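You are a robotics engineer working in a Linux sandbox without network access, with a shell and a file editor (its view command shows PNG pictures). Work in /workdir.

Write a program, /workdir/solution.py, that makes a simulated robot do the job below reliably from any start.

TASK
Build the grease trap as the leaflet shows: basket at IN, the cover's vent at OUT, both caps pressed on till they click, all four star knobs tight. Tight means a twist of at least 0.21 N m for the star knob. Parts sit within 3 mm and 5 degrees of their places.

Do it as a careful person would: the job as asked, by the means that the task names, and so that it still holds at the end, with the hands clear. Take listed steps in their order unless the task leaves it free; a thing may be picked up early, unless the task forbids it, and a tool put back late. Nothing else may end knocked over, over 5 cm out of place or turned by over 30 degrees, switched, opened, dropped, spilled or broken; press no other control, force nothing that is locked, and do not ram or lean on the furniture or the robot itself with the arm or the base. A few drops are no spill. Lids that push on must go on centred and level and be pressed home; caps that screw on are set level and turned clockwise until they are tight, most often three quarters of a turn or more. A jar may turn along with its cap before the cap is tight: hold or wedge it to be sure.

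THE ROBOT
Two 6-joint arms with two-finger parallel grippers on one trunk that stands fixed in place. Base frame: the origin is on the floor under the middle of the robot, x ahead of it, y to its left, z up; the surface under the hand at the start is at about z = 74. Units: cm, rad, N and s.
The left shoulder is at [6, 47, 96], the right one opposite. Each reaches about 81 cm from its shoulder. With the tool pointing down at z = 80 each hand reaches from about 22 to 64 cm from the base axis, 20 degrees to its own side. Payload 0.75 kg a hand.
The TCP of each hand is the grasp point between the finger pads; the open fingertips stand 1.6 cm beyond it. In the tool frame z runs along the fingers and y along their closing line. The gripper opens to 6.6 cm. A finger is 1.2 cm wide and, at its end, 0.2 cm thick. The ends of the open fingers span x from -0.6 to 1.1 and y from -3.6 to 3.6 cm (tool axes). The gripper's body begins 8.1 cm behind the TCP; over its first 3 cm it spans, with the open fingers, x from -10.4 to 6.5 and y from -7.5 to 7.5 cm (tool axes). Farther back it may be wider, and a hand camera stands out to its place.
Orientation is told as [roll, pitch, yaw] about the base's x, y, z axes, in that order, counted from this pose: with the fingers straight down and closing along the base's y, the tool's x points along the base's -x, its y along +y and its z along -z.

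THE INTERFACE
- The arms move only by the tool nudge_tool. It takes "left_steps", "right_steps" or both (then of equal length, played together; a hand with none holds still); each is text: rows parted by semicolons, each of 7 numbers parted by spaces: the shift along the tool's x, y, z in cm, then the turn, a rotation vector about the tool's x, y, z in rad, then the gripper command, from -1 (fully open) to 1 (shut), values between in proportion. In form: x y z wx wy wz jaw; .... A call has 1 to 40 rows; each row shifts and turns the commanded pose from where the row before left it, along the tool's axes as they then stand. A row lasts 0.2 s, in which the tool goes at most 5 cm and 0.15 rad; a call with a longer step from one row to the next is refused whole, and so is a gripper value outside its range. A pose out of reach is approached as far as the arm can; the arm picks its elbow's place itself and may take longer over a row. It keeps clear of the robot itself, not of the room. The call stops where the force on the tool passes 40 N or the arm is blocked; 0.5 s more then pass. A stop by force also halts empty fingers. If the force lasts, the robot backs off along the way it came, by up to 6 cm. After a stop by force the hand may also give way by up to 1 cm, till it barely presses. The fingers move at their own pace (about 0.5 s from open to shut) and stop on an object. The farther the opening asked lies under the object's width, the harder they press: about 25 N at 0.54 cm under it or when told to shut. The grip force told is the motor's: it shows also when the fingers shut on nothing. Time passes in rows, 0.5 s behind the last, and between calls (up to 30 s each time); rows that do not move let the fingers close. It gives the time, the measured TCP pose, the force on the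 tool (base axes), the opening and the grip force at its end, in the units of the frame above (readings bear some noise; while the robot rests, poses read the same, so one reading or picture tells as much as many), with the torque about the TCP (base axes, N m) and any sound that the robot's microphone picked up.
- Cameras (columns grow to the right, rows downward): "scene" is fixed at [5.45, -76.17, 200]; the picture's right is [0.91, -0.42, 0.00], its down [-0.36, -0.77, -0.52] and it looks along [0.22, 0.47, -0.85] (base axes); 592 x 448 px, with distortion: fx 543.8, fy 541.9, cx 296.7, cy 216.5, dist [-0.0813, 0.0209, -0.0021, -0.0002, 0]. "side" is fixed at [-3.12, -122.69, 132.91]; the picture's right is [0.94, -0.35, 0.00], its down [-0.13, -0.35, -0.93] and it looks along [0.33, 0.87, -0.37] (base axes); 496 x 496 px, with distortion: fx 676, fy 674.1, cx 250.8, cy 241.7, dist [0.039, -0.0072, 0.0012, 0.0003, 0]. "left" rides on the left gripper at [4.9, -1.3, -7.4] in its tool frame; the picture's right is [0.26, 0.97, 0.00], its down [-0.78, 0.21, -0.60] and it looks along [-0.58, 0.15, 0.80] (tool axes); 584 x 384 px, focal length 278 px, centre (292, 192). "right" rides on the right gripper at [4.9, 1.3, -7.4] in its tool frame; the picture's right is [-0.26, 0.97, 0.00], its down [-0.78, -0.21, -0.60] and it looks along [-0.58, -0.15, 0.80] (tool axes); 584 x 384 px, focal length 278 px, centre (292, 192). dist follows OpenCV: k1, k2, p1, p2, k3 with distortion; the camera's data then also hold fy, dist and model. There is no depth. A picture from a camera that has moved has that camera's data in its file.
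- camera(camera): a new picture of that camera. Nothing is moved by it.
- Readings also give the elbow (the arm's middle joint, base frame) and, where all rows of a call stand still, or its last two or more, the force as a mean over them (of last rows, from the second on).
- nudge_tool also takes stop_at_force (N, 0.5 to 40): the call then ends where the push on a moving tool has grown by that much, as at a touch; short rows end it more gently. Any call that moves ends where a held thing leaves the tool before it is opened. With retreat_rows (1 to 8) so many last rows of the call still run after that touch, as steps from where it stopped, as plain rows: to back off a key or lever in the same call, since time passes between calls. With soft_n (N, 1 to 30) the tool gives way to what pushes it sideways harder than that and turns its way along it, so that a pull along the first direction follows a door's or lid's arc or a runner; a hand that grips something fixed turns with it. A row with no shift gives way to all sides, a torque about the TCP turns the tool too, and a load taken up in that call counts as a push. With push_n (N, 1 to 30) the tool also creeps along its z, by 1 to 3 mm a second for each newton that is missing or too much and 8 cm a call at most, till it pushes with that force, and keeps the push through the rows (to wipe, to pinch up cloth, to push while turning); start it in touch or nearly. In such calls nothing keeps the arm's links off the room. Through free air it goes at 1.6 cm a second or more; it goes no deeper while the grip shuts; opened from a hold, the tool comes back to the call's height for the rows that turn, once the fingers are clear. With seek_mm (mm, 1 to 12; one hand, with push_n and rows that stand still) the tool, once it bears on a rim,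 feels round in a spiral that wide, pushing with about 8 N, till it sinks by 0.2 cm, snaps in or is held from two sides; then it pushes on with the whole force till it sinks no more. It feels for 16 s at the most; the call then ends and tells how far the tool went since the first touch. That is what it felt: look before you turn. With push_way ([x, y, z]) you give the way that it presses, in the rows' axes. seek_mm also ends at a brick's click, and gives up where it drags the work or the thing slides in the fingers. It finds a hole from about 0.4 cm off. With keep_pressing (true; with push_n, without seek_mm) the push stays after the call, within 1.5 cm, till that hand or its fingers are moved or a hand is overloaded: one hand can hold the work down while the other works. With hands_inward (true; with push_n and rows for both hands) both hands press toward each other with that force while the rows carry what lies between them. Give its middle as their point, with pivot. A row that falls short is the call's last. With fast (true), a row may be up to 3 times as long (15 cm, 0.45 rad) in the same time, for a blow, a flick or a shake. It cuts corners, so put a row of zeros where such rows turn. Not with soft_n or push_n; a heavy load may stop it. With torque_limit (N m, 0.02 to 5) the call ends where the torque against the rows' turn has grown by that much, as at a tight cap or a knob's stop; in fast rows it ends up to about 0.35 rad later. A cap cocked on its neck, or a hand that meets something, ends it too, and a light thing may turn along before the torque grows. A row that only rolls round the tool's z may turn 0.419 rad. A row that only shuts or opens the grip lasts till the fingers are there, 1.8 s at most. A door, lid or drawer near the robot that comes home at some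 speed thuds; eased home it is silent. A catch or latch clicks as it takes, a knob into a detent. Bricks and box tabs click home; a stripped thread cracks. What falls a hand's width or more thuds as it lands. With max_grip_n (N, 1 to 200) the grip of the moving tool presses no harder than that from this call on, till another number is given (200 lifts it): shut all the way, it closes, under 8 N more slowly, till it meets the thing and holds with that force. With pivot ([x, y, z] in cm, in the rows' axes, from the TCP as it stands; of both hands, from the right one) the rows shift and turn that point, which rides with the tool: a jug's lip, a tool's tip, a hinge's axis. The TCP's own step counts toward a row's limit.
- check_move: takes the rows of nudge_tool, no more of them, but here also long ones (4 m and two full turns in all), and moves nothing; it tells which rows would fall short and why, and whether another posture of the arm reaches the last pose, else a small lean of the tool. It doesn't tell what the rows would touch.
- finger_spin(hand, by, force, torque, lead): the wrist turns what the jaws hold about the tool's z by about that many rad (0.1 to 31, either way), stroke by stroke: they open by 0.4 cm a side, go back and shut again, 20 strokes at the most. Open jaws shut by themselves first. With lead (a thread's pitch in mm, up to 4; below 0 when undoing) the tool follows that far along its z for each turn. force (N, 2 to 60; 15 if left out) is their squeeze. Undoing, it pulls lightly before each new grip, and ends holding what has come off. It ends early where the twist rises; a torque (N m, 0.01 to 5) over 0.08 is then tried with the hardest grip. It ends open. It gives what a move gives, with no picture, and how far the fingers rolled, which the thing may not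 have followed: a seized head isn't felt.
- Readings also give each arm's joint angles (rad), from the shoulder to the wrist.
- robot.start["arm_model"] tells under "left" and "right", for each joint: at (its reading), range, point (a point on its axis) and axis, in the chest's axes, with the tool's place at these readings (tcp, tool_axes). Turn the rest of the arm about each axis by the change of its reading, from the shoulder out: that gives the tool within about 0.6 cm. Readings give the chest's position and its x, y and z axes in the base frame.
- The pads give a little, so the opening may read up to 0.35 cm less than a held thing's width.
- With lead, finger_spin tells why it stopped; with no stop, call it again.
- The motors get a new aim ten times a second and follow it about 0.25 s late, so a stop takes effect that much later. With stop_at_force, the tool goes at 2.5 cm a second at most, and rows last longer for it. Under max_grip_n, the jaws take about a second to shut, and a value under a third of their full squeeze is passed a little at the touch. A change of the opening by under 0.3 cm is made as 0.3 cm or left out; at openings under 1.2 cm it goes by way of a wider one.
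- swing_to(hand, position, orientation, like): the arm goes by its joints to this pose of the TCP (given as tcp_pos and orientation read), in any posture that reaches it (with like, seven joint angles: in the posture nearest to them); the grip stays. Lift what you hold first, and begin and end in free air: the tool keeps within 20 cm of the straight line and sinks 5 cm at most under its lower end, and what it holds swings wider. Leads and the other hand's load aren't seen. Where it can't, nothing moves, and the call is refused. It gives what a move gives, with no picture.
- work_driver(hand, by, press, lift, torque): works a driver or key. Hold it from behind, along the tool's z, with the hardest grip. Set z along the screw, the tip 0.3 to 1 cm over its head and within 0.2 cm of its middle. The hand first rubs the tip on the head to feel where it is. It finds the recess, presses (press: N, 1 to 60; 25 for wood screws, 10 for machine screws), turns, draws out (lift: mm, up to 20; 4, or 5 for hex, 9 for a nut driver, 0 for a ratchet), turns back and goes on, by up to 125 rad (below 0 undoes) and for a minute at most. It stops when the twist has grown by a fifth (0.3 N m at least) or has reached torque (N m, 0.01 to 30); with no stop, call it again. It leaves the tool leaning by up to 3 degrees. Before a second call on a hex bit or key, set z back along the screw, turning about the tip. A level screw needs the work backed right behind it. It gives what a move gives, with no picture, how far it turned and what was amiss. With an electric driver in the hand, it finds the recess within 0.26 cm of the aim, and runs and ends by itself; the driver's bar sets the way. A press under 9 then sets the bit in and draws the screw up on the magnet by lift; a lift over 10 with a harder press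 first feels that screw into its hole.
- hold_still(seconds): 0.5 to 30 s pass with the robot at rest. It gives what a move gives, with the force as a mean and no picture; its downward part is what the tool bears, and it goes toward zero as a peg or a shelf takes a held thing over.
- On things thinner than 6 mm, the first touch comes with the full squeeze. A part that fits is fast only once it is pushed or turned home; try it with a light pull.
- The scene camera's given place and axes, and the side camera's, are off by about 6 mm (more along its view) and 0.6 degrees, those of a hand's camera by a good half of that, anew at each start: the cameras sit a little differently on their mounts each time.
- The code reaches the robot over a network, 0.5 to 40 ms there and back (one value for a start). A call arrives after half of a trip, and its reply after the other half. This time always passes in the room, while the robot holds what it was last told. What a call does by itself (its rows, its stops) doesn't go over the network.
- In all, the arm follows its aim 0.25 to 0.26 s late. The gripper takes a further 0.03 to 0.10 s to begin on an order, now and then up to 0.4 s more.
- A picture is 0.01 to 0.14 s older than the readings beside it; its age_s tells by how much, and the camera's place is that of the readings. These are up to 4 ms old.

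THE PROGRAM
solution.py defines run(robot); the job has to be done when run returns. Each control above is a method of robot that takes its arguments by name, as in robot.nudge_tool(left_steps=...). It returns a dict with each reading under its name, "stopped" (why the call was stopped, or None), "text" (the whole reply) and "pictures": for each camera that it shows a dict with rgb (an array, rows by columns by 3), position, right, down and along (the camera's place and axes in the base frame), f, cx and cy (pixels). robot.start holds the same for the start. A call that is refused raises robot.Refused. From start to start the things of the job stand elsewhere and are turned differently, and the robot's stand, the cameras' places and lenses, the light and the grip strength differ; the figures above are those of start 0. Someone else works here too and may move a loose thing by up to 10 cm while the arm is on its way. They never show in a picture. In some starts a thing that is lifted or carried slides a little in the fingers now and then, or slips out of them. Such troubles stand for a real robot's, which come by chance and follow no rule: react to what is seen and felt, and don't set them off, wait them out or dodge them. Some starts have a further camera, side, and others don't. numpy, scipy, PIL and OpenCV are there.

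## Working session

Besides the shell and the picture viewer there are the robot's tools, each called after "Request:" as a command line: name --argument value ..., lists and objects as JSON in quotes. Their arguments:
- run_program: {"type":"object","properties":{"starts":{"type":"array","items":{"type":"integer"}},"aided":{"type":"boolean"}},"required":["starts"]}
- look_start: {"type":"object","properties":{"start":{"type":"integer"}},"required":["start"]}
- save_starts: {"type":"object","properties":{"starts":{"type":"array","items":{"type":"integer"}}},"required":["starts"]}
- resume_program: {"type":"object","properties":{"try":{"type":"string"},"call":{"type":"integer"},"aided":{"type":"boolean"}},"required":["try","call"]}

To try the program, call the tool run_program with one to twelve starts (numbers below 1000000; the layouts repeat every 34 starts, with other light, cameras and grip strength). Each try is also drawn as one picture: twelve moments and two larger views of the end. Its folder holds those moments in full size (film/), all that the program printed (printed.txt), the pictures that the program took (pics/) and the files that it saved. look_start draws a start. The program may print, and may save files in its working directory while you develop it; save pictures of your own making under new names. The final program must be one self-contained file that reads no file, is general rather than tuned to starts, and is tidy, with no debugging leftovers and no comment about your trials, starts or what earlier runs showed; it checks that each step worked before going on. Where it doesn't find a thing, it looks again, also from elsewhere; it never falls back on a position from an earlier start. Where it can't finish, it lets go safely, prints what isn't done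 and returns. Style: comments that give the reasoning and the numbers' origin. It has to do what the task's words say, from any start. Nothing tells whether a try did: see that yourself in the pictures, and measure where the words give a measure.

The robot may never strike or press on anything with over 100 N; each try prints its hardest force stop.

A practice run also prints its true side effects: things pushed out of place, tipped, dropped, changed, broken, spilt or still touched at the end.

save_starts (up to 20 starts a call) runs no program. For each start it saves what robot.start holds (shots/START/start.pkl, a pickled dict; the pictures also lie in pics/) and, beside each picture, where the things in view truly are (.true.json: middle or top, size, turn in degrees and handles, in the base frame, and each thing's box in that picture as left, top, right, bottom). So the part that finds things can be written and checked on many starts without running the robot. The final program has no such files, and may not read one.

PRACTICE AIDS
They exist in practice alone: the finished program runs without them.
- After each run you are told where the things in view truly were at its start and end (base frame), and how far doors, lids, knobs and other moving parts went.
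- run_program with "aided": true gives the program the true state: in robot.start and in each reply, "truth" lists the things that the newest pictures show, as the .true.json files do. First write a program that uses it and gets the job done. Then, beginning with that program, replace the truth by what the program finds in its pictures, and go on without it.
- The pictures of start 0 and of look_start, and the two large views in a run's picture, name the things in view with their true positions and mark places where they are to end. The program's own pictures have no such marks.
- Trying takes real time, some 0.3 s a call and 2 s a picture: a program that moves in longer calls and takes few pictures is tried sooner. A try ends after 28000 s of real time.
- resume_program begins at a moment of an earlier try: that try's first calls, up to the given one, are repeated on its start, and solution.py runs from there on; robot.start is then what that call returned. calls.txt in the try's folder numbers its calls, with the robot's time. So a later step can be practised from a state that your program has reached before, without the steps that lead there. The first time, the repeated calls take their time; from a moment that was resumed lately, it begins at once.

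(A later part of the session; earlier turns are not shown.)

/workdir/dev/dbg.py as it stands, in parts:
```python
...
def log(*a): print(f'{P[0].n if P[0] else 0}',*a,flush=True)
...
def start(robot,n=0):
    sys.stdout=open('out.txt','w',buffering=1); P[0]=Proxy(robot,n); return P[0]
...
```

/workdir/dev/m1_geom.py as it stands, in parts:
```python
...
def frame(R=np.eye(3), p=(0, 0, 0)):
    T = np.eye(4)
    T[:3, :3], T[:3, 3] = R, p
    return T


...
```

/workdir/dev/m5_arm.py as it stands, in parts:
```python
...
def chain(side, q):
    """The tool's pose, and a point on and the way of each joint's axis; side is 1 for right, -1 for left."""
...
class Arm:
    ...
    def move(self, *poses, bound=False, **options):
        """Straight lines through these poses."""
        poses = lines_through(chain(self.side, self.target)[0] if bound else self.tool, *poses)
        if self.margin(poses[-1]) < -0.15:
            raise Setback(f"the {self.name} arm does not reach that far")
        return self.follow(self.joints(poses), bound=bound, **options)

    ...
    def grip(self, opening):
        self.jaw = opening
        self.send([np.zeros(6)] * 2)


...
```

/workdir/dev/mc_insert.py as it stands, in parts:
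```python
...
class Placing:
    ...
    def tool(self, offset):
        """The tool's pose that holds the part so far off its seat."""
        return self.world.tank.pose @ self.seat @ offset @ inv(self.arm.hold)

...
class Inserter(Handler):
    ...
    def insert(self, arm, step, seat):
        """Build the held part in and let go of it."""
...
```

```bash
cd /workdir; cat dev/drv.py tmp/mk.py tmp/build.py tmp/ed.py tmp/sm.py dev/dbg.py dev/head.txt; cat dev/m3_parts.py
```

```text
"""Development driver: tracing and checkpoints."""
from me_main import *
import dbg
from dbg import *
cv2.setNumThreads(1)
def short(r): return ' | '.join(l for l in r['text'].split('\n') if not l.startswith(('right_','left_','chest','left joints','right joints','clock')))
def setup(overlays=True):
    B=Builder
    import m8_world,mb_handle,mc_insert,md_knob,me_main
    record([m8_world,mb_handle,mc_insert,md_knob,me_main])
    trace(B)
    f=lambda p:None if p is None else '(%.1f,%.1f,%.0f)'%(p[0],p[1],p[2]/DEG)
    wrap_method(B,'work',before=lambda w,s:(log('=== WORK',w.done,s.name),save(w,f'step{w.done}')))
    wrap_method(B,'screw',before=lambda w,k:(log('=== SCREW'),save(w,f'screw{w.done}')),after=lambda r,w,k:log(' screwed',fmt(k.seat),tru(k)))
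    wrap_method(B,'insert',before=lambda w,a,s,seat:(log(' insert',a.name,'lean',round(np.arccos(min(1,-(w.tank.pose@seat@inv(a.hold))[2,2]))/DEG)),save(w,f'insert{w.done}')))
    wrap_method(B,'station_for',after=lambda r,w,t,s,_:log(' station',f(place_of(w.tank.pose)),'->',f(r)))
    wrap_method(B,'stroke_range',after=lambda r,w,k:log(' strokes',r[0].name,'range',round((r[1]-r[2])/DEG)))
    wrap_method(B,'press',before=lambda w,c:log(' PRESS'))
    wrap_method(B,'see_knob',after=lambda r,w,a,k:log('   knob',fmt(k.seat),[(t['centre'],t['yaw']) for t in P[0].truth if t['name']=='star knob' and norm(k.middle-t['centre'])<2]))
    wrap_method(B,'set_down',before=lambda w,a,p:log(' set_down',fmt(p)))
    wrap_method(B,'recover',before=lambda w,put_back:log(' RECOVER',put_back))
    wrap_method(B,'watch',after=lambda r,w,*a:r or log(' NO WATCH'))
    J=Placing; rel=lambda j:fmt(inv(j.world.tank.pose@j.step.seat)@j.arm.tool@j.arm.hold)
    wrap_method(J,'enter',before=lambda j,wy:log('  before',rel(j)),after=lambda r,j,wy:log('  enter',r,'height %.2f'%j.height,rel(j),j.arm.force))
    wrap_method(J,'is_inside',after=lambda r,j:r or log('  NOT INSIDE'))
    wrap_method(J,'find_stud',after=lambda r,j:log('  stud',j.seat[:2,3],P[0].fit and (round(P[0].fit.share,2),P[0].fit.count)))
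    wrap_method(J,'catches',after=lambda r,j,d:log('  catches',r,fmt(j.offset),j.arm.force,'drift',d))
    js=J.sight
    def sight(j):
        b=fmt(j.offset); js(j); j.world.others(); log('  sight',b,'->',fmt(j.offset),tru(j.arm.held),'| tank',fmt(j.world.tank.pose),tru(j.world.tank),j.arm.force)
    J.sight=sight
    wrap_method(B,'release',before=lambda w,a:a.held and log('  release',fmt(inv(w.tank.pose)@a.tool@a.hold),a.force,a.opening))
    wrap_method(B,'add',after=lambda r,w,n,p:log(' found',n,fmt(p),tru(w.things[-1])))
    wrap_method(Arm,'push',before=lambda a,force,**k:log('  prepush',a.force),after=lambda r,a,force,**k:log('  push',force,k,a.clicked,short(a.reply)[:130]))
    c=B.confirm
    def confirm(w,t,s,seat,views):
        try: return c(w,t,s,seat,views)
        finally:
            r=P[0].fit; log('  confirm',t.seat is not None,r and f'{r.share:.2f} n{r.count} '+fmt(inv(w.tank.pose)@r.pose),tru(t),'| tank',fmt(w.tank.pose),tru(w.tank))
    B.confirm=confirm
    tw=md_knob.twist
    def twist(a): r=tw(a); log('   twist %.2f'%r,a.opening,'q6 %.2f'%a.q[5]); return r
    md_knob.twist=twist
def main(robot,run=None,call=0,until=99,overlays=True,hook=None,post=None,skip=0):
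    robot=start(robot,call); setup(overlays); del STEPS[:skip]; until-=skip
    try:
        if run:
            w=load(glob.glob(f'/workdir/runs/{run}*/ck_{call}.pkl')[0])
        else:
            w=Builder(robot); w.look_round(); log('offsets',w.left.offsets/DEG,w.right.offsets/DEG); w.rate_stations()
        if hook: hook(w)
        del STEPS[until:]
        w.build()
        if until+skip>=14: w.withdraw(); log('DONE',P[0].clock); post and post(w)
        else: save(w,'end')
    except Exception: log(traceback.format_exc())
def knobtest(w):
    knob=w.pieces.pop(2); w.things.append(knob); w.set_tank(w.tank.pose)
    w.tank.shape=w.tank.kind.shape=joined([(SHAPES['closed tank'],np.eye(4)),*((p.shape,p.seat) for p in w.pieces)],0.5)
    stud=knob.seat[:2,3]
    arm,first,last=w.stroke_range(knob); first-=min(1.0,max(0,first-last-2.5))
    tool=lambda a:w.tank.pose@shift(*stud,RIM+LID+0.2)@turn(a*Z)@SPANNER
    flats=lambda:first-(first-yaw_of(knob.seat))%LOBE
    tq=lambda:-np.dot(arm.reply[arm.name+'_torque'],arm.read[:3,2])
    arm.jaw=WIDE; w.go(arm,tool(flats())@shift(-3*Z)); w.see_knob(arm,knob)
    a=flats(); arm.move(tool(a+0.3)@shift(-3*Z),tool(a+0.3)); arm.move(tool(a),pace=1); log('free',tq()); arm.settle(tool(a)); arm.grip(0.0)
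    for k in range(1,20):
        arm.follow(arm.joints(np.array([tool(a-0.05*k)])),pace=1.0,bound=True); t=tq(); arm.picture()
        kn=[x['yaw'] for x in P[0].truth if x['name']=='star knob' and norm(knob.middle-x['centre'])<2]; cv=[x['yaw'] for x in P[0].truth if x['name']=='grease trap cover']
        log('T %.0f %.2f'%(0.05*k/DEG,t),'q6 %.0f'%(arm.q[5]/DEG),arm.opening,kn,cv)
    arm.grip(WIDE); arm.move(arm.tool@shift(-3*Z)); w.see_knob(arm,knob)

import sys
# usage: mk.py "args of main"
open('/workdir/solution.py','w').write(f'''import os
os.environ['OMP_NUM_THREADS']=os.environ['OPENBLAS_NUM_THREADS']='1'
import sys; sys.path.insert(0,'/workdir/dev')
from drv import *
def run(robot):
    main(robot,{sys.argv[1] if len(sys.argv)>1 else ''})
''')
import glob,re
out=[open('/workdir/dev/head.txt').read()]
for p in sorted(glob.glob('/workdir/dev/m[0-9a-z]_*.py')):
    s=re.sub(r'^from m\w_\w+ import \*\n','',open(p).read(),flags=re.M)
    out.append(s.strip('\n')+'\n\n\n')
open('/workdir/solution.py','w').write(''.join(out).rstrip('\n')+'\n')
def sub(path,*pairs):
    p='/workdir/dev/'+path; s=open(p).read()
    for a,b in zip(pairs[::2],pairs[1::2]):
        assert s.count(a)==1,(path,s.count(a),a[:80])
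        s=s.replace(a,b)
    open(p,'w').write(s)
def cut(path,a,b,new):
    """Replace from the start of a up to (not including) b; b=None: to the end."""
    p='/workdir/dev/'+path; s=open(p).read()
    assert s.count(a)==1,(path,s.count(a),a); i=s.index(a); j=len(s) if b is None else s.index(b,i+1)
    open(p,'w').write(s[:i]+new+s[j:])
"""Short summary of runs: sm.py prefix"""
import sys,glob,re
for d in sorted(glob.glob(f'/workdir/runs/{sys.argv[1]}*')):
    try: L=open(d+'/out.txt').read().split('\n')
    except FileNotFoundError: continue
    print('#####',d.split('/')[-1]); step=None; n=''
    for l in L:
        m=re.match(r'(\d+) (.*)',l)
        if m: n,t=m.groups()
        else: t=l
        if not l.strip(): continue
        if t.startswith('=== WORK'): step=t.split()[2]
        if not m and not l.startswith('  ') or re.search(r'STOP(?!.*(torque grew|it sank))|SOUND(?!.*snap)|enter False|catches False|NOT INSIDE|confirm False|PRESS|set_down|NO WATCH|DONE|rec .* False|station.* -> \(',t):
            print(f'[{step}] {n}',t.strip()[:int(sys.argv[2]) if len(sys.argv)>2 else 110])
"""Development helpers: call counting, checkpoints, logs."""
import sys,os,pickle,time,traceback,glob
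import m3_parts,m7_find,m4_vision
from m1_geom import *
np.set_printoptions(precision=2,suppress=True,linewidth=200)
T0=time.process_time()
class Proxy:
    def __init__(s,robot,n=0): s.__dict__.update(r=robot,n=n,truth={},clock=0,last=None,shots=0); open('first_call','w').write(str(n))
    def __getattr__(s,k):
        v=getattr(s.r,k)
        if k in('Refused','start'): return v
        def f(**kw):
            s.n+=1; r=v(**kw); s.clock=r.get('clock',s.clock); s.last=r
            if r.get('stopped'): log('   STOP',k,r['stopped'])
            for l in r.get('text','').splitlines():
                if l.startswith('heard'): log('   SOUND',l,r.get('heard'))
            th=r.get('truth'); s.shots+=k=='camera'
            if th and k=='camera':
                s.truth=th['things'] if isinstance(th,dict) else th
            return r
        return f
P=[None]
def log(*a): print(f'{P[0].n if P[0] else 0}',*a,flush=True)
def ids():
    d={id(v):('k',k) for k,v in m7_find.KINDS.items()}; d.update({id(v):('s',k) for k,v in m3_parts.SHAPES.items()}); return d
def save(obj,tag):
    D=ids()
    class Pk(pickle.Pickler):
        def persistent_id(s,o): return ('r',0) if o is P[0] else D.get(id(o))
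    Pk(open(f'ck_{P[0].n}.pkl','wb')).dump(obj); log('CK',tag,f'{P[0].clock:.0f}s cpu{time.process_time()-T0:.0f}')
def load(path):
    class Up(pickle.Unpickler):
        def persistent_load(s,p): return P[0] if p[0]=='r' else (m7_find.KINDS if p[0]=='k' else m3_parts.SHAPES)[p[1]]
    w=Up(open(path,'rb')).load()
    from copy import copy
    for t in w.things: t.__dict__.setdefault('misses',[]); t.__dict__.setdefault('clicked',False)
    for a in w.arms: a.__dict__.setdefault('clicked',False)
    if not hasattr(w,'pieces'):
        w.pieces=[]; w.tank.kind=copy(w.tank.kind)
        for t in list(w.things):
            if t.seat is not None: t.seat[2,3]=0.2 if t.seat[2,3]<1 else 6.2; w.absorb(t)
    if w.scene: w.scene.k=0
    return w
def fmt(T): return f'({T[0,3]:.2f} {T[1,3]:.2f} {T[2,3]:.2f} y{yaw_of(T)/DEG:.1f} t{tilt_of(T)/DEG:.1f})'
def stp(v): return '('+' '.join(f'{x:.2f}' for x in v[:3])+' | '+' '.join(f'{x/DEG:.1f}' for x in v[3:])+')'
NM={'tank':'grease trap tank','closed tank':'grease trap cover','basket':'strainer basket','cover':'grease trap cover','board':'lid board','rack':'trap parts board'}
def tru(thing):
    c=[t for t in P[0].truth if t['name']==NM.get(thing.name,thing.name)]
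    if not c: return 'truth?'
    m=apply(thing.pose,[0,0,14.83] if thing.name=='closed tank' else m3_parts.SHAPES[thing.name].middle)
    t=min(c,key=lambda t:norm(m-t['centre']))
    return f"E{np.round(m-t['centre'],2)} Y{t['yaw']:.0f} T{t['tilt']}"
VIEWS=[]
def keep(view,things,tag):
    """Save an overlay picture."""
    from show import overlay
    os.makedirs('ov',exist_ok=True)
    cv2.imwrite(f'ov/{P[0].n:04d}_{len(VIEWS):03d}_{tag}.jpg',overlay(view,things,2,tag=f'{P[0].n} {tag}'),[1,88]); VIEWS.append(0)
def wrap_method(cls,name,before=None,after=None):
    f=getattr(cls,name)
    def g(self,*a,**k):
        if before: before(self,*a,**k)
        r=f(self,*a,**k)
        if after: after(r,self,*a,**k)
        return r
    setattr(cls,name,g)
def start(robot,n=0):
    sys.stdout=open('out.txt','w',buffering=1); P[0]=Proxy(robot,n); return P[0]
FITS=[]
def record(mods):
    """Keep every fit's inputs, for replay offline."""
    import m4_vision
    V=m4_vision.View; init=V.__init__; names={id(v):k for k,v in m3_parts.SHAPES.items()}
    def vi(s,*a,**k): init(s,*a,**k); s.k=P[0].shots
    V.__init__=vi
    out=open('fits.pkl','wb')
    def fit(shape,T,cov,views,others=(),**k):
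        r=m4_vision.fit(shape,T,cov,views,others,**k)
        for s in [shape]+[s for s,_ in others]:
            if id(s) not in names: names[id(s)]='tank%d'%len(names); FITS.append(s); pickle.dump(dict(new=names[id(s)],shape=s),out)
        if 1:
            pickle.dump(dict(n=P[0].n,by=sys._getframe(1).f_code.co_name,name=names[id(shape)],T=T,cov=cov,k=k,views=[(v.k,v.pose,cv2.imencode('.png',v.free.astype(np.uint8))[1]) for v in views],others=[(names.get(id(s)),p) for s,p in others],res=r and (r.pose,r.share,r.count),truth=P[0].truth),out); out.flush()
        P[0].__dict__['fit']=r
        return r
    for m in mods: m.fit=fit
def trace(cls):
    """Log the main methods."""
    wrap_method(cls,'recognise',after=lambda r,w,t,views,hint:log(' rec',t.name,r,fmt(t.pose),tru(t)))
    wrap_method(cls,'take',before=lambda w,a,t,g:log(' take',a.name,t.name,g),after=lambda r,w,a,t,g:log('  took',a.opening,'lean',round(np.arccos(min(1,-a.tool[2,2]))/DEG),tru(t)))
    wrap_method(cls,'fit_held',after=lambda r,w,a,view:log('  held',r and f'{r.share:.2f} n{r.count}','hold',a.hold[:3,3],'%.0f'%(np.arctan2(a.hold[0,2],-a.hold[2,2])/DEG),a.opening))
"""Build the grease trap as its leaflet shows.

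The arms first calibrate themselves on the tank and find the kit by laying measured shapes on their cameras'
pictures. For each step of the leaflet the tank is drawn to where the arms reach it, one hand brings the part
while the other one's camera watches, and the result is checked by sight, sound or twist before going on.
"""
from m2_shape import *
# ======================================================================================
# The kit. All sizes were measured by fitting these shapes to close pictures of the parts.
# Each frame has z up when the part is built in, and x along the flow, from IN to OUT.
# ======================================================================================
BOTH = (-1, 1)
TABLE = 74.0
STAND = TABLE + 0.2                             # the height of the tank's frame
RIM = 12.8                                      # top of the tank's walls and flanges
FLOOR = 0.3                                     # the walls are as thick
SLOTS = (-4.0, -1.1, 1.8, 4.7)
CRADLE = -8.5
NOTCH = 12.85                                   # middle of the end walls
STUDS = [(x, y) for x in (-10.0, 10.0) for y in (-8.9, 8.9)]
STUD_TOP = 14.2
FITTINGS = ("inlet pipe", "outlet tee")
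RISER = -3.25                                   # the tee's upright pipe, from its plate
VENT = 9.6
LID = 0.5                                       # thickness of the cover


def tank_shape():
    solids, lines = [box(-13, 13, -8, 8, 0, FLOOR), box(7.43, 11.8, -0.3, 0.3, FLOOR, 1.45)], []
    solids += [pipe(stud, 2, RIM, STUD_TOP, 0.29) for stud in STUDS]
    for s in BOTH:
        solids += [box(-13, 13, s * 7.7, s * 8, FLOOR, RIM), box(-13, 13, s * 8, s * 9.88, RIM - 0.4, RIM),
                   box(s * 12.7, s * 13, -7.7, 7.7, FLOOR, 7)]
        lines.append(((-13, s * 8, RIM), (13, s * 8, RIM)))        # the seam between wall and flange
        for u in BOTH:
            solids.append(prism([(u * 1.85, 7), (u * 7.7, 7), (u * 7.7, RIM), (u * 2.1, RIM), (u * 1.85, 12.4)],
                                0, s * 12.7, s * 13))
            for x in SLOTS:                                        # ribs, flared at the top
                a, b = x + u * 0.3, x + u * 0.55
                solids += [prism(outline, 1, s * 7.1, s * 7.7) for outline in (
                    [(FLOOR, a), (11.9, a), (11.9, b), (FLOOR, b)],
                    [(11.9, a), (12.66, a + u * 0.22), (12.66, a + u * 0.32), (11.9, b)])]
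        lean = s * np.array([0, 0.62, 0.74, 0.3])                  # the cradle's walls form a funnel
        heights = (FLOOR, 1.95, 1.95, FLOOR)
        solids += [prism(list(zip(heights, CRADLE + s * 3.02 + lean)), 1, -4.03, 4.03),
                   prism(list(zip(s * 5.63 + lean, heights)), 0, CRADLE - 2.5, CRADLE + 2.5)]
    return Shape(solids, 0.8, lines)


def basket_shape():
    solids = [box(-2.9, 2.9, -5.5, 5.5, 0, 0.25), box(-0.6, 0.6, -5.5, 5.5, 10.7, 11.8)]
    for s in BOTH:
        solids += [box(s * 2.65, s * 2.9, -5.5, 5.5, 0.25, 6), box(-2.65, 2.65, s * 5.25, s * 5.5, 0.25, 6),
                   box(-0.6, 0.6, s * 5.2, s * 5.5, 6, 10.7)]
    return Shape(solids, 0.4)


def plate_shape(low, high):
    """A baffle that is open between these heights."""
    solids = [box(-0.2, 0.2, s * 5.55, s * 7.55, low, high) for s in BOTH]
    solids += [box(-0.2, 0.2, -7.55, 7.55, a, b) for a, b in ((0, low), (high, 12.2)) if b > a]
    return Shape(solids, 0.4)


def fitting_shape(*inner):
    """A plate with a groove for the tank's wall and a stub outside (+x), and what it has inside."""
    cheeks = [prism([(0, s * 0.55), (6.4, s * 0.55), (6.4, s * 0.21), (0.5, s * 0.21), (0, s * 0.47)], 1, -2.6, 2.6)
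              for s in BOTH]
    return Shape([box(-0.21, 0.21, -1.8, 1.8, 0.6, 6.4), *cheeks, pipe((0, 2.6), 0, 0.55, 2.6, 1.6, 1.38), *inner],
                 0.25)


def cover_shape():
    solids = [box(-13, 13, -9.9, 9.9, 0, LID), box(-4.45, 4.45, -0.68, 0.68, 3.0, 4.05),
              *(box(s * 3.05, s * 4.15, -0.6, 0.6, LID, 3.0) for s in BOTH),
              pipe((VENT, 0), 2, LID, 0.85, 1.5), pipe((VENT, 0), 2, 0.85, 1.85, 1.02, 0.72)]
    label = [(-6.05, -6.53, LID), (6.05, -6.53, LID), (6.05, -3.5, LID), (-6.05, -3.5, LID)]
    return Shape(solids, 0.5, list(zip(label, np.roll(label, 1, 0))),
                 [(np.array([*stud, LID]), 2, 0.35) for stud in STUDS])


def closed_tank_shape():
    hull = Shape([box(-13, 13, -8, 8, 0, RIM), box(-13, 13, -9.88, 9.88, RIM - 0.4, RIM),
                  *(pipe(stud, 2, RIM, STUD_TOP, 0.29) for stud in STUDS)], 0.5)
    return joined([(cover_shape(), shift(RIM * Z)), (hull, np.eye(4))], 0.5)


def knob_shape():
    lobes = np.array([(1.56, 0.05), (1.43, 0.25), (0.95, 0.55), (-0.95, 0.55), (-1.43, 0.25), (-1.56, 0.05)])
    lobes = np.vstack([lobes, -lobes])
    solids = [prism(lobes @ rot(Z * k * np.pi / 3)[:2, :2], 2, 0.52, 1.6) for k in range(3)]
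    for solid in solids:                        # the lobes are rounded: only their upper and lower edges show
        del solid.lines[:len(lobes)]
    return Shape(solids + [pipe((0, 0), 2, 0, 0.52, 0.7)], 0.15, rings=[(1.6 * Z, 2, 0.31)])


def rack_shape():
    """The board with the four plate slots and the two notched stands for the pipes."""
    solids = [box(-13, 13, -16, 16, 0, 0.8)]
    solids += [box(x + s * 0.4, x + s * 0.8, -0.5, 15.5, 0.8, 2.8) for x in RACK_SLOTS for s in BOTH]
    for x, notch, top in ((-8.0, 2.6, 6.3), (7.25, 6.4, 10.25)):
        solids.append(box(x - 0.15, x + 0.15, -12.4, -5.6, 0.8, notch))
        solids += [box(x - 0.15, x + 0.15, -9 + s * 1.85, -9 + s * 3.4, notch, top) for s in BOTH]
    return Shape(solids, 0.5)


RACK_SLOTS = (-10.55, -6.95, -3.35, 0.25)
SHAPES = {
    "tank": tank_shape(),
    "basket": basket_shape(),
    "weir plate": plate_shape(7.15, 10.2),
    "scum plate": plate_shape(0, 3.5),
    "inlet pipe": fitting_shape(pipe((0, 2.6), 0, -2.6, -0.55, 1.6, 1.38)),
    "outlet tee": fitting_shape(pipe((0, 2.6), 0, -1.8, -0.55, 1.6), pipe((RISER, 0), 2, -4.8, 4.6, 1.6, 1.38)),
    "rodding cap": Shape([pipe((0, 0), 2, 0.7, 2.3, 1.83), pipe((0, 0), 2, 0, 0.7, 1.3)], 0.2),
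    "cover": cover_shape(),
    "closed tank": closed_tank_shape(),
    "stud": Shape([pipe((0, 0), 2, 0, 0.76, 0.29)], 0.1, rings=[(0.9 * Z, 2, 0.19)]),     # as it stands out of the cover
    "star knob": knob_shape(),
    "vent cap": Shape([pipe((0, 0), 2, 0, 1.6, 1.42)], 0.2, rings=[(0 * Z, 2, 1.05)]),
    "rack": rack_shape(),
    "board": Shape([box(-14, 14, -16, 16, 0, 0.8)], 0.8),
}
```

```bash
cd /workdir; cat dev/m4_vision.py; sed -n 1,98p dev/m1_geom.py | grep -A3 '^def \|^class ' | grep -v '^--' | head -120
```

```text
from m2_shape import *
# ======================================================================================
# Seeing: a shape's pose is found by laying its edges on the edges of a picture.
# ======================================================================================


class View:
    """One picture, free of distortion, with the pose of its camera (x right, y down, z along)."""

    def __init__(self, picture, pose=None):
        rgb = np.ascontiguousarray(picture["rgb"])
        self.f = np.array([picture["f"], picture.get("fy", picture["f"])])
        self.centre = np.array([picture["cx"], picture["cy"]]) - 0.5      # pixel i spans i to i + 1
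        if "dist" in picture:
            K = np.array([[self.f[0], 0, self.centre[0]], [0, self.f[1], self.centre[1]], [0, 0, 1]])
            rgb = cv2.undistort(rgb, K, np.array(picture["dist"], float))
        self.rgb = rgb.astype(np.float32)
        self.size = np.array(rgb.shape[1::-1])
        told = frame(np.c_[picture["right"], picture["down"], picture["along"]], picture["position"])
        self.pose = frame(rot(rotvec(told)), told[:3, 3]) if pose is None else pose
        self.free = np.ones(rgb.shape[:2], bool)        # False where the fingers are
        self.arm = self.colours = None
        # Colour gradients at twice the resolution, as a share of the brightness around them, so that
        # edges count alike in light and shade.
        fine = cv2.GaussianBlur(cv2.resize(self.rgb, None, fx=2, fy=2, interpolation=cv2.INTER_CUBIC), (0, 0), 1.2)
        gx, gy = (cv2.Sobel(fine, cv2.CV_32F, *d, ksize=1) for d in ((1, 0), (0, 1)))
        mean = np.full((1, 3), 1 / 3, np.float32)
        self.tensor = cv2.merge([cv2.transform(g, mean) for g in (gx * gx, gx * gy, gy * gy)])
        self.light = cv2.GaussianBlur(cv2.transform(self.rgb, mean), (0, 0), 3) + 40

    def project(self, points):
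        local = apply(inv(self.pose), points)
        return local[..., :2] / np.maximum(local[..., 2:], 0.5) * self.f + self.centre

    def rays(self, pixels):
        pixels = np.asarray(pixels, float)
        local = np.concatenate([(pixels - self.centre) / self.f, np.ones(pixels.shape[:-1] + (1,))], -1)
        return local @ self.pose[:3, :3].T

    def on_plane(self, pixels, z):
        rays = self.rays(pixels)
        return self.pose[:3, 3] + rays * (z - self.pose[2, 3]) / np.minimum(rays[..., 2:], -1e-3)

    def shows(self, pixels, rim=3):
        inside = ((pixels >= rim) & (pixels < self.size - 1 - rim)).all(-1)
        index = np.clip(np.rint(pixels), 0, self.size - 1).astype(int)
        return inside & self.free[index[..., 1], index[..., 0]]

    def silhouette(self, bodies):
        """The pixels that convex bodies cover, each given by its corners."""
        mask = np.zeros(self.free.shape, np.uint8)
        for corners in bodies:
            if ((corners - self.pose[:3, 3]) @ self.pose[:3, 2]).max() > 0.5:
                cv2.fillConvexPoly(mask, cv2.convexHull(np.rint(self.project(corners)).astype(np.int32)), 1)
        return mask

    def blank(self, bodies, rim):
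        self.free &= cv2.dilate(self.silhouette(bodies), np.ones((2 * rim + 1, 2 * rim + 1), np.uint8)) == 0

    def blank_balls(self, balls):
        depth = (balls[:, :3] - self.pose[:3, 3]) @ self.pose[:3, 2]
        free = self.free.astype(np.uint8)
        for ball, pixel, z in zip(balls, self.project(balls[:, :3]), depth):
            if z > ball[3] + 1:
                cv2.circle(free, np.rint(pixel).astype(int).tolist(), int(self.f[0] * ball[3] / z) + 2, 0, -1)
        self.free = free > 0

    def hidden(self, points, things, grow=0.0):
        """Which points lie behind one of the things, given as (shape, pose)."""
        eye = self.pose[:3, 3]
        rays = points - eye
        length = np.linalg.norm(rays, axis=1)
        hidden = np.zeros(len(points), bool)
        for shape, T in things:
            to = apply(T, shape.middle) - eye
            along = np.clip(rays @ to / length, 0, length)
            near = np.flatnonzero(~hidden & (to @ to - 2 * along * (rays @ to) / length + along ** 2
                                             < (shape.radius + abs(grow)) ** 2))
            if len(near):
                back = inv(T)
                met = shape.entry(apply(back, eye), apply(back, points[near]), grow)
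                hidden[near] = met < 1 - max(grow, 0) * 3 / length[near]
        return hidden

    def visible_edges(self, shape, T, others=()):
        """Indices into shape.edges of the samples that the picture should show."""
        points, tangents = shape.edges(apply(inv(T), self.pose[:3, 3]))
        points, tangents = apply(T, points), tangents @ T[:3, :3].T
        rays = points - self.pose[:3, 3]
        index = np.flatnonzero(self.shows(self.project(points)) & (rays @ self.pose[:3, 2] > 2)
                               & (np.abs((unit(rays) * tangents).sum(1)) < 0.97))
        index = index[~self.hidden(points[index], [(shape, T)], -0.012)]
        index = index[~self.hidden(points[index], others, 0.05)]
        return index, points[index], tangents[index]

    def normals(self, points, tangents):
        """Pixels of edge samples, their normals there, and the move along these for a cm in space."""
        pixels = self.project(points)
        along = unit(self.project(points + 0.01 * tangents) - pixels)
        normals = np.c_[along[:, 1], -along[:, 0]]
        depth = (points - self.pose[:3, 3]) @ self.pose[:3, 2]
        local = np.c_[normals * self.f, -(normals * (pixels - self.centre)).sum(1)] / depth[:, None]
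        return pixels, normals, local @ self.pose[:3, :3].T

    def peaks(self, pixels, normals, reach):
        """Edges of the picture that cross the normals: strength (0 to 1) and offset, per half pixel."""
        offsets = np.arange(-2 * reach - 1, 2 * reach + 2) / 2
        at = (pixels[:, None] + offsets[:, None] * normals[:, None]).astype(np.float32)
        side = np.c_[-normals[:, 1], normals[:, 0]].astype(np.float32)[:, None]
        tensor = sum(cv2.remap(self.tensor, 2 * (at + s * side) + 0.5, None, cv2.INTER_LINEAR)
                     for s in (-1.2, 0, 1.2)) / 3
        nx, ny = normals.T.astype(np.float32)
        across = (tensor * np.c_[nx * nx, 2 * nx * ny, ny * ny][:, None]).sum(2)
        lengthwise = tensor[..., 0] + tensor[..., 2] - across
        slope = np.sqrt(np.maximum(across, 0))
        before, here, after = slope[:, :-2], slope[:, 1:-1], slope[:, 2:]
        # A true edge runs the way the model's does; 4 % of the brightness per pixel counts as half sure.
        light = cv2.remap(self.light, at, None, cv2.INTER_LINEAR, borderMode=cv2.BORDER_REPLICATE)
        clear = np.sqrt(np.maximum(across - 4 * lengthwise, 0)) / light
        clear = (clear * self.shows(at, 1))[:, 1:-1]
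        strength = clear ** 2 / (clear ** 2 + 0.04 ** 2) * ((here >= before) & (here > after))
        between = np.clip(0.25 * (before - after) / np.minimum(before - 2 * here + after, -1e-6), -0.25, 0.25)
        return strength, offsets[1:-1] + between


def edge_samples(shape, T, views, others, most):
    """The visible edge samples in each view, and how far a step of the pose moves them across, in pixels."""
    samples = []
    for view in views:
        _, points, tangents = view.visible_edges(shape, T, others)
        if len(points) > most:
            keep = np.linspace(0, len(points) - 1, most).astype(int)
            points, tangents = points[keep], tangents[keep]
        if len(points):
            pixels, normals, slopes = view.normals(points, tangents)
            samples.append((view, pixels, normals, np.c_[slopes, np.cross(points - T[:3, 3], slopes)]))
    return samples


def search(shape, T, cov, views, others, starts, keep):
    """The best few poses within the spread cov about T.

    For steps this small every edge sample just slides along its normal, so the picture is read once, along
    these normals, and many starting poses climb at the same time on ever less blurred copies of it."""
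    samples = edge_samples(shape, T, views, others, 350)
    if not samples:
        return []
    J = np.vstack([s[3] for s in samples]).astype(np.float32)
    reach = int(np.clip(2.7 * np.percentile(np.sqrt(((J @ cov) * J).sum(1)), 85) + 3, 5, 60))
    strength = np.vstack([view.peaks(pixels, normals, reach)[0] for view, pixels, normals, _ in samples])
    offsets = (np.arange(strength.shape[1], dtype=np.float32) - 2 * reach) / 2
    rows = np.arange(len(J)) * strength.shape[1]
    JJ = (J[:, :, None] * J[:, None]).reshape(-1, 36)
    prior = np.linalg.inv(cov)
    steps = np.random.default_rng(0).standard_normal((starts, 6)) @ np.linalg.cholesky(cov).T
    steps[0] = 0
    for blur in np.geomspace(max(reach / 7, 1.3), 0.9, 4):
        kernel = np.exp(-0.5 * (np.arange(-int(6 * blur), int(6 * blur) + 1) / (2 * blur)) ** 2)[None]
        mass, pull = (cv2.filter2D(a, -1, kernel, borderType=cv2.BORDER_CONSTANT).ravel()
                      for a in (strength, strength * offsets))
        for _ in range(5):
            slide = steps.astype(np.float32) @ J.T
            at = rows + np.clip(np.rint(2 * slide + 2 * reach), 0, 4 * reach).astype(int)
            near = np.maximum(mass[at], 0) * (np.abs(slide) < reach)
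            weight = near / (near + 0.3) / (near + 0.3) / (6 * blur ** 2)
            A = (weight * near @ JJ).reshape(-1, 6, 6) + prior
            steps = np.linalg.solve(A, (weight * pull[at] @ J)[..., None])[..., 0]
    score = np.minimum(near, 1).sum(1) - 2 * ((steps @ prior) * steps).sum(1)
    best = []
    for k in np.argsort(-score):
        if all(np.percentile(np.abs(slide[k] - slide[j]), 85) > 2 for j in best):
            best.append(k)
            if len(best) == keep:
                break
    return [moved(T, steps[k]) for k in best]


def refine(shape, T, mean, cov, views, others):
    """Pull the shape's edges onto the nearest ones in the pictures, to a fraction of a pixel."""
    prior = np.linalg.inv(cov)
    for blurs in ((2.0, 1.6, 1.3, 1.0), (1.2, 0.9, 0.7, 0.7, 0.7)):
        samples = edge_samples(shape, T, views, others, 700)
        if not samples:
            return None
        J = np.vstack([s[3] for s in samples])
        strength, offsets = (np.vstack(a) for a in zip(*(v.peaks(p, n, 5) for v, p, n, _ in samples)))
        step, home = np.zeros(6), step_to(T, mean)
        for blur in blurs:
            near = strength * np.exp(-0.5 * ((offsets - (J @ step)[:, None]) / blur) ** 2)
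            mass = near.sum(1)
            # Samples of one edge err together, so each counts as if it were off by 1.2 pixels.
            weight = 1 / (mass + 0.2) / 1.2 ** 2
            info = (J * (weight * mass)[:, None]).T @ J
            step = np.linalg.solve(info + prior, J.T @ (weight * (near * offsets).sum(1)) + prior @ home)
        T = moved(T, step)
    off = step_to(mean, T)
    share = np.minimum(mass, 1).mean()
    return SimpleNamespace(pose=T, info=info, cov=np.linalg.inv(info + prior), share=share, count=len(J),
                           score=len(J) * (share - 0.25) - off @ prior @ off)


def fit(shape, T, cov, views, others=(), starts=48, keep=3):
    """The pose of a shape that is expected at T with the spread cov. `share` of its edges were found."""
    best = None
    for rough in search(shape, T, cov, views, others, starts, keep) if starts else [T]:
        found = refine(shape, rough, T, cov, views, others)
        if found and (best is None or found.score > best.score):
            best = found
    return best
class Setback(Exception):
    """A step went wrong in a way that another try may mend."""


def rot(vector):
    return cv2.Rodrigues(np.asarray(vector, float))[0]


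def rotvec(R):
    return Rotation.from_matrix(R[:3, :3]).as_rotvec()


def frame(R=np.eye(3), p=(0, 0, 0)):
    T = np.eye(4)
    T[:3, :3], T[:3, 3] = R, p
    return T
def shift(*p):
    return frame(p=np.ravel(p))


def turn(vector, about=(0, 0, 0)):
    R = rot(vector)
    return frame(R, about - R @ about)

def inv(T):
    return frame(T[:3, :3].T, -T[:3, :3].T @ T[:3, 3])


def apply(T, points):
    return np.asarray(points) @ T[:3, :3].T + T[:3, 3]


def unit(v):
    return v / (np.linalg.norm(v, axis=-1, keepdims=True) + 1e-12)


def norm(v):
    return float(np.linalg.norm(v))


def wrap(angle, period=2 * np.pi):
    return (angle + period / 2) % period - period / 2


def flat(x, y, z, yaw):
    """The pose of a thing that stands level."""
    return frame(rot(Z * yaw), (x, y, z))

def yaw_of(T):
    return np.arctan2(T[1, 0], T[0, 0])


def tilt_of(T):
    return np.arccos(np.clip(T[2, 2], -1, 1))


def moved(T, step):
    """T shifted by step[:3] and turned by step[3:] about its own origin, in the outer axes."""
    return frame(rot(step[3:]) @ T[:3, :3], T[:3, 3] + step[:3])

def step_to(A, B):
    """The step with moved(A, step) == B."""
    return np.r_[B[:3, 3] - A[:3, 3], rotvec(B[:3, :3] @ A[:3, :3].T)]

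def spread(xy, z, tilt, yaw):
    """Covariance of a pose from its standard deviations in cm and degrees."""
    return np.diag(np.array([xy, xy, z, tilt * DEG, tilt * DEG, yaw * DEG]) ** 2)

def in_axes(cov, R):
    """A pose covariance told along the columns of R, in the outer axes."""
    B = np.kron(np.eye(2), R[:3, :3])
    return B @ cov @ B.T
```

```bash
cd /workdir; grep -n -i -B2 -A6 'push 30' runs/032_start*/out.txt | cut -c1-260 | head -70
```

```text
runs/032_start14/out.txt-423-851   prepush [ 0.4 -1.1  6.4]
runs/032_start14/out.txt-424-852    SOUND heard: snap snap
runs/032_start14/out.txt:425:852   push 30 {} True heard: snap
runs/032_start14/out.txt-426-852   enter True height -0.09 (-0.89 0.87 -0.08 y-179.5 t4.4) [-2.9  6.9 36.3]
runs/032_start14/out.txt-427-852   release (8.71 0.87 13.57 y-179.5 t4.4) [-2.9  6.9 36.3] 2.65
runs/032_start14/out.txt-428-853    SOUND heard: pop pop
runs/032_start14/out.txt-429-856   confirm True 0.64 n98 (9.61 0.01 13.85 y180.0 t0.7) E[ 0.69 -0.31 -0.29] Y-107 T0 | tank (44.79 -4.75 74.08 y164.7 t0.1) E[ 0.65 -0.44 -0.09] Y165 T0
runs/032_start14/out.txt-430-858 DONE 1986.2
```

```bash
cd /workdir; grep -h -B7 -A4 ' push 30' runs/03[12]_start{16,0,1,14,29}/out.txt runs/02[789]*/out.txt 2>/dev/null | grep -v 'held\|rec \|CK' | cut -c1-190 | head -70
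```

```text
843   sight (-0.22 0.10 3.19 y-0.2 t0.6) -> (-0.34 0.08 3.33 y-0.5 t0.4) E[ 0.66 -0.38 -0.1 ] Y-101 T1 | tank (45.13 -4.84 74.13 y166.5 t0.1) E[ 0.61 -0.47 -0.04] Y167 T0 [-4.2  6.9 -0.3]
846   sight (0.04 -0.12 1.72 y0.1 t0.2) -> (0.03 -0.10 1.70 y0.2 t0.1) E[ 0.66 -0.4  -0.13] Y-100 T2 | tank (45.13 -4.82 74.14 y166.4 t0.2) E[ 0.59 -0.45 -0.03] Y167 T0 [ 1.8 -1.1  1.9]
850   before (0.03 -0.07 1.55 y-179.8 t0.1)
851   prepush [ 0.4 -1.1  6.4]
852    SOUND heard: snap snap
852   push 30 {} True heard: snap
852   enter True height -0.09 (-0.89 0.87 -0.08 y-179.5 t4.4) [-2.9  6.9 36.3]
852   release (8.71 0.87 13.57 y-179.5 t4.4) [-2.9  6.9 36.3] 2.65
853    SOUND heard: pop pop
856   confirm True 0.64 n98 (9.61 0.01 13.85 y180.0 t0.7) E[ 0.69 -0.31 -0.29] Y-107 T0 | tank (44.79 -4.75 74.08 y164.7 t0.1) E[ 0.65 -0.44 -0.09] Y165 T0
--
985  insert left lean 23
998   prepush [ 2.5 -0.1  6.2]
999    SOUND heard: snap snap
999   push 30 {} True heard: snap
999   enter True height -0.21 mouth 1.0 [-2.8  6.8 28.7]
999   release (9.19 -0.18 13.44 y-119.6 t2.3) [-2.8  6.8 28.7] 2.69
1003   confirm True 0.62 n93 (9.56 0.05 13.74 y-120.0 t0.3) E[ 0.22  0.01 -0.07] Y148 T0 | tank (38.32 0.88 74.20 y88.6 t0.2) E[0.19 0.01 0.03] Y89 T0
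1006 DONE
--
369   before (-0.04 0.01 1.25 y180.0 t0.1)
370   prepush [ 1.1 -1.1  5.3]
371    SOUND heard: snap snap
371   push 30 {} True heard: snap
371   enter True height -0.10 (1.46 0.99 -0.09 y-179.7 t5.7) [-4.4  9.3 25.5]
371   release (11.06 0.99 10.01 y-179.7 t5.7) [-4.4  9.3 25.5] 3.51
375   confirm True 0.64 n89 (9.54 0.08 10.01 y180.0 t0.3) E[-0.08 -0.31  0.13] Y-104 T0 | tank (39.66 2.87 74.27 y-88.2 t0.3) E[ 0.   -0.22  0.17] Y-88 T0
375 === WORK 8 cover
--
372   before (-0.01 -0.03 1.23 y-89.7 t0.1)
373   prepush [-0.2 -0.4  6.3]
374    SOUND heard: snap snap
374   push 30 {'seek_mm': 4} True the left tool went since the first touch: [0.14, -0.04, -0.8] | heard: snap | stopped in row 10 (left hand): it sank and bears aga
374   enter True height -0.11 (-0.25 -0.41 -0.11 y-89.7 t3.2) [-1.7  2.2 -0.2]
374   release (9.35 -0.41 9.99 y-89.7 t3.2) [-1.7  2.2 -0.2] 3.54
378   confirm True 0.73 n111 (9.61 -0.11 10.08 y-90.0 t0.6) E[-0.36 -0.32  0.13] Y51 T0 | tank (44.29 -6.61 74.28 y87.6 t0.2) E[-0.14 -0.31  0.18] Y88 T0
378 === WORK 8 cover
--
415   before (0.09 -0.04 1.24 y60.0 t0.4)
416   prepush [ 1.2 -2.6  9.8]
417    SOUND heard: snap snap
417   push 30 {'seek_mm': 4} True the left tool went since the first touch: [0.08, -0.28, -0.7] | heard: snap | stopped in row 10 (left hand): it sank and bears aga
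417   enter True height -0.07 (0.59 -0.68 -0.06 y60.3 t4.5) [ 1.5 -1.4  2. ]
417   release (10.19 -0.68 10.04 y60.3 t4.5) [ 1.5 -1.4  2. ] 3.54
421   confirm True 0.76 n128 (9.59 -0.10 10.08 y60.0 t0.3) E[0.46 0.25 0.07] Y-126 T0 | tank (39.71 3.08 74.23 y-6.8 t0.1) E[0.52 0.18 0.13] Y-7 T0
421 === WORK 8 cover
```

View /workdir/start0/pics/000_scene.png

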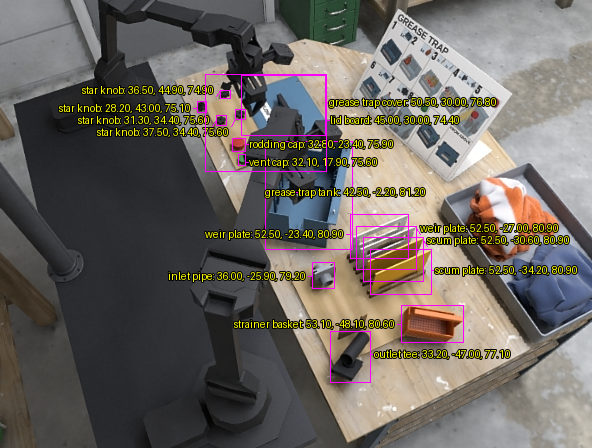

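```bash
cd /workdir; cat > solution.py <<'EOF'
import os
os.environ['OMP_NUM_THREADS']=os.environ['OPENBLAS_NUM_THREADS']='1'
import sys; sys.path.insert(0,'/workdir/dev')
from drv import *
def run(robot):
    robot=start(robot)
    a=Arm(robot,'right'); a.grip(0.0); rows=[]
    for lean,way in ((0,0),(20,90),(20,-90),(25,0),(25,180)):
        R=rot(lean*DEG*rot(Z*way*DEG)@X)@DOWN
        T=lambda z:frame(R,(42,-43,z))
        a.move(T(92)); a.move(T(80)); a.move(T(76.6),pace=0.6)
        for z in (76.2,75.8,75.4,75.0,74.6,74.2,73.8):
            if not a.move(T(z),pace=0.6,bound=True): break
            _,pts,ax=chain(1,a.q); J=np.c_[np.cross(ax,a.tool[:3,3]-pts)/100,ax]
            tau=J@np.r_[a.force,a.reply['right_torque']]
            rows.append((lean,way,z,a.target+a.lag-a.q,tau))
            log(lean,way,z,a.tool[:3,3],a.force,1000*(a.target+a.lag-a.q),tau)
        a.move(T(84))
    pickle.dump(rows,open('k.pkl','wb'))
EOF
```

```text
(no output)
```

Request:
run_program --starts '[0]' --aided true

```text
start 0: the program ran to its end; ended at 57 s after 35 calls; force stops 6, the hardest at 42 N; side effects: none; picture: runs/033_start0/film.png
truly, at the start (base frame, cm): grease trap tank middle [42.5, -2.2, 81.2], turned -126.0 degrees; strainer basket middle [53.1, -48.1, 80.6], turned -124.0 degrees; weir plate middle [52.5, -23.4, 80.9], turned -90.0 degrees; scum plate middle [52.5, -30.6, 80.9], turned -90.0 degrees; weir plate middle [52.5, -27.0, 80.9], turned -90.0 degrees; scum plate middle [52.5, -34.2, 80.9], turned -90.0 degrees; inlet pipe middle [36.0, -25.9, 79.2], turned -90.0 degrees; outlet tee middle [33.2, -47.0, 77.1], turned -124.0 degrees; grease trap cover middle [50.5, 30.0, 76.8], turned -90.0 degrees; rodding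 cap middle [32.8, 23.4, 75.9], turned -33.0 degrees; star knob middle [36.5, 44.9, 74.9], turned 75.0 degrees; star knob middle [28.2, 43.0, 75.1], turned 156.0 degrees; star knob middle [37.5, 34.4, 75.6], turned 180.0 degrees; star knob middle [31.3, 34.4, 75.6], turned 180.0 degrees; vent cap middle [32.1, 17.9, 75.6], turned 170.0 degrees; lid board middle [45.0, 30.0, 74.4], turned -90.0 degrees
truly, at the end (base frame, cm): grease trap tank middle [42.5, -2.2, 81.2], turned -126.0 degrees; strainer basket middle [51.8, -50.2, 80.4], turned -110.0 degrees; weir plate middle [50.9, -24.3, 80.9], turned -93.0 degrees; scum plate middle [50.6, -31.1, 80.9], turned -93.0 degrees; weir plate middle [50.8, -27.5, 80.9], turned -93.0 degrees; scum plate middle [50.6, -35.3, 80.9], turned -93.0 degrees; inlet pipe middle [34.3, -25.7, 79.2], turned -93.0 degrees; outlet tee middle [32.7, -46.6, 77.1], turned -115.0 degrees; grease trap cover middle [50.5, 30.0, 76.8], turned -90.0 degrees; rodding cap middle [32.8, 23.4, 75.9], turned -33.0 degrees; star knob middle [36.5, 44.9, 74.9], turned 75.0 degrees; star knob middle [28.2, 43.0, 75.1], turned 156.0 degrees; star knob middle [37.5, 34.4, 75.6], turned 180.0 degrees; star knob middle [31.3, 34.4, 75.6], turned 180.0 degrees; vent cap middle [32.1, 17.9, 75.6], turned 170.0 degrees; trap parts board middle [42.9, -34.1, 79.1], turned -93.0 degrees
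```

```bash
cd /workdir; cut -c1-200 runs/033_start0/out.txt | head -50
```

```text
5 0 0 76.2 [ 42.13 -43.02  76.38] [ 0.6 -1.4  9.2] [ 6.85 15.46  9.45 -5.07 -5.1   3.57] [-0.58 -3.16 -1.58 -0.08  0.18  0.05]
6 0 0 75.8 [ 42.15 -43.02  76.36] [-3.2 -1.3 16.4] [  6.79  26.35   8.62  -4.71 -13.18  -4.78] [-0.54 -4.97 -1.14  0.03  0.99  0.2 ]
7 0 0 75.4 [ 42.18 -43.02  76.34] [-7.5 -1.1 27.3] [  6.88  36.33   9.67  -4.72 -24.2   -2.67] [-0.25 -7.94 -1.07  0.12  1.99  0.15]
8 0 0 75.0 [ 42.19 -43.02  76.31] [-8.9 -1.6 36.4] [  6.8   47.32   8.06  -4.38 -31.61   7.98] [ -0.28 -10.76  -1.85   0.     2.47   0.06]
9    STOP nudge_tool stopped in row 2 (right hand): the force on the tool passed its limit at 42 N (the readings are from after the stop); the commanded pose is now the measured one
14 20 90 76.2 [ 43.03 -42.6   78.52] [-13.2   2.8  33.2] [-12.25  69.39  13.85   0.78 -17.21  -8.89] [  1.58 -12.15  -2.29  -0.14   2.37   0.38]
15    STOP nudge_tool stopped in row 2 (right hand): the force on the tool passed its limit at 40 N (the readings are from after the stop); the commanded pose is now the measured one
20    STOP nudge_tool stopped in row 2 (right hand): the force on the tool passed its limit at 40 N (the readings are from after the stop); the commanded pose is now the measured one
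25 25 0 76.2 [ 42.13 -42.92  76.43] [ 0.6 -2.2  6.8] [ 2.16 18.97  5.63  0.77  0.42 -6.43] [-0.8  -2.44 -1.31  0.12  0.11  0.04]
26 25 0 75.8 [ 42.22 -42.92  76.4 ] [-7.  -1.8 16.6] [  6.92  25.52  -5.17  -4.2  -13.56   1.54] [-0.27 -4.22  0.62 -0.07  2.05  0.06]
27 25 0 75.4 [ 42.27 -42.94  76.35] [-11.8  -4.   25.8] [  9.51  34.77  -6.45  -5.64 -20.37   3.26] [-0.91 -6.56  1.15 -0.22  3.06  0.12]
28 25 0 75.0 [ 42.36 -42.9   76.35] [-13.7  -4.9  33.3] [  9.83  45.18  -6.78  -5.23 -27.43   0.68] [-1.07 -8.71  0.89 -0.13  3.86  0.11]
29    STOP nudge_tool stopped in row 2 (right hand): the force on the tool passed its limit at 40 N (the readings are from after the stop); the commanded pose is now the measured one
33    STOP nudge_tool stopped in row 4 (right hand): the force on the tool passed its limit at 40 N (the readings are from after the stop); the commanded pose is now the measured one
34    STOP nudge_tool stopped in row 8 (right hand): the force on the tool passed its limit at 40 N (the readings are from after the stop); the commanded pose is now the measured one
```

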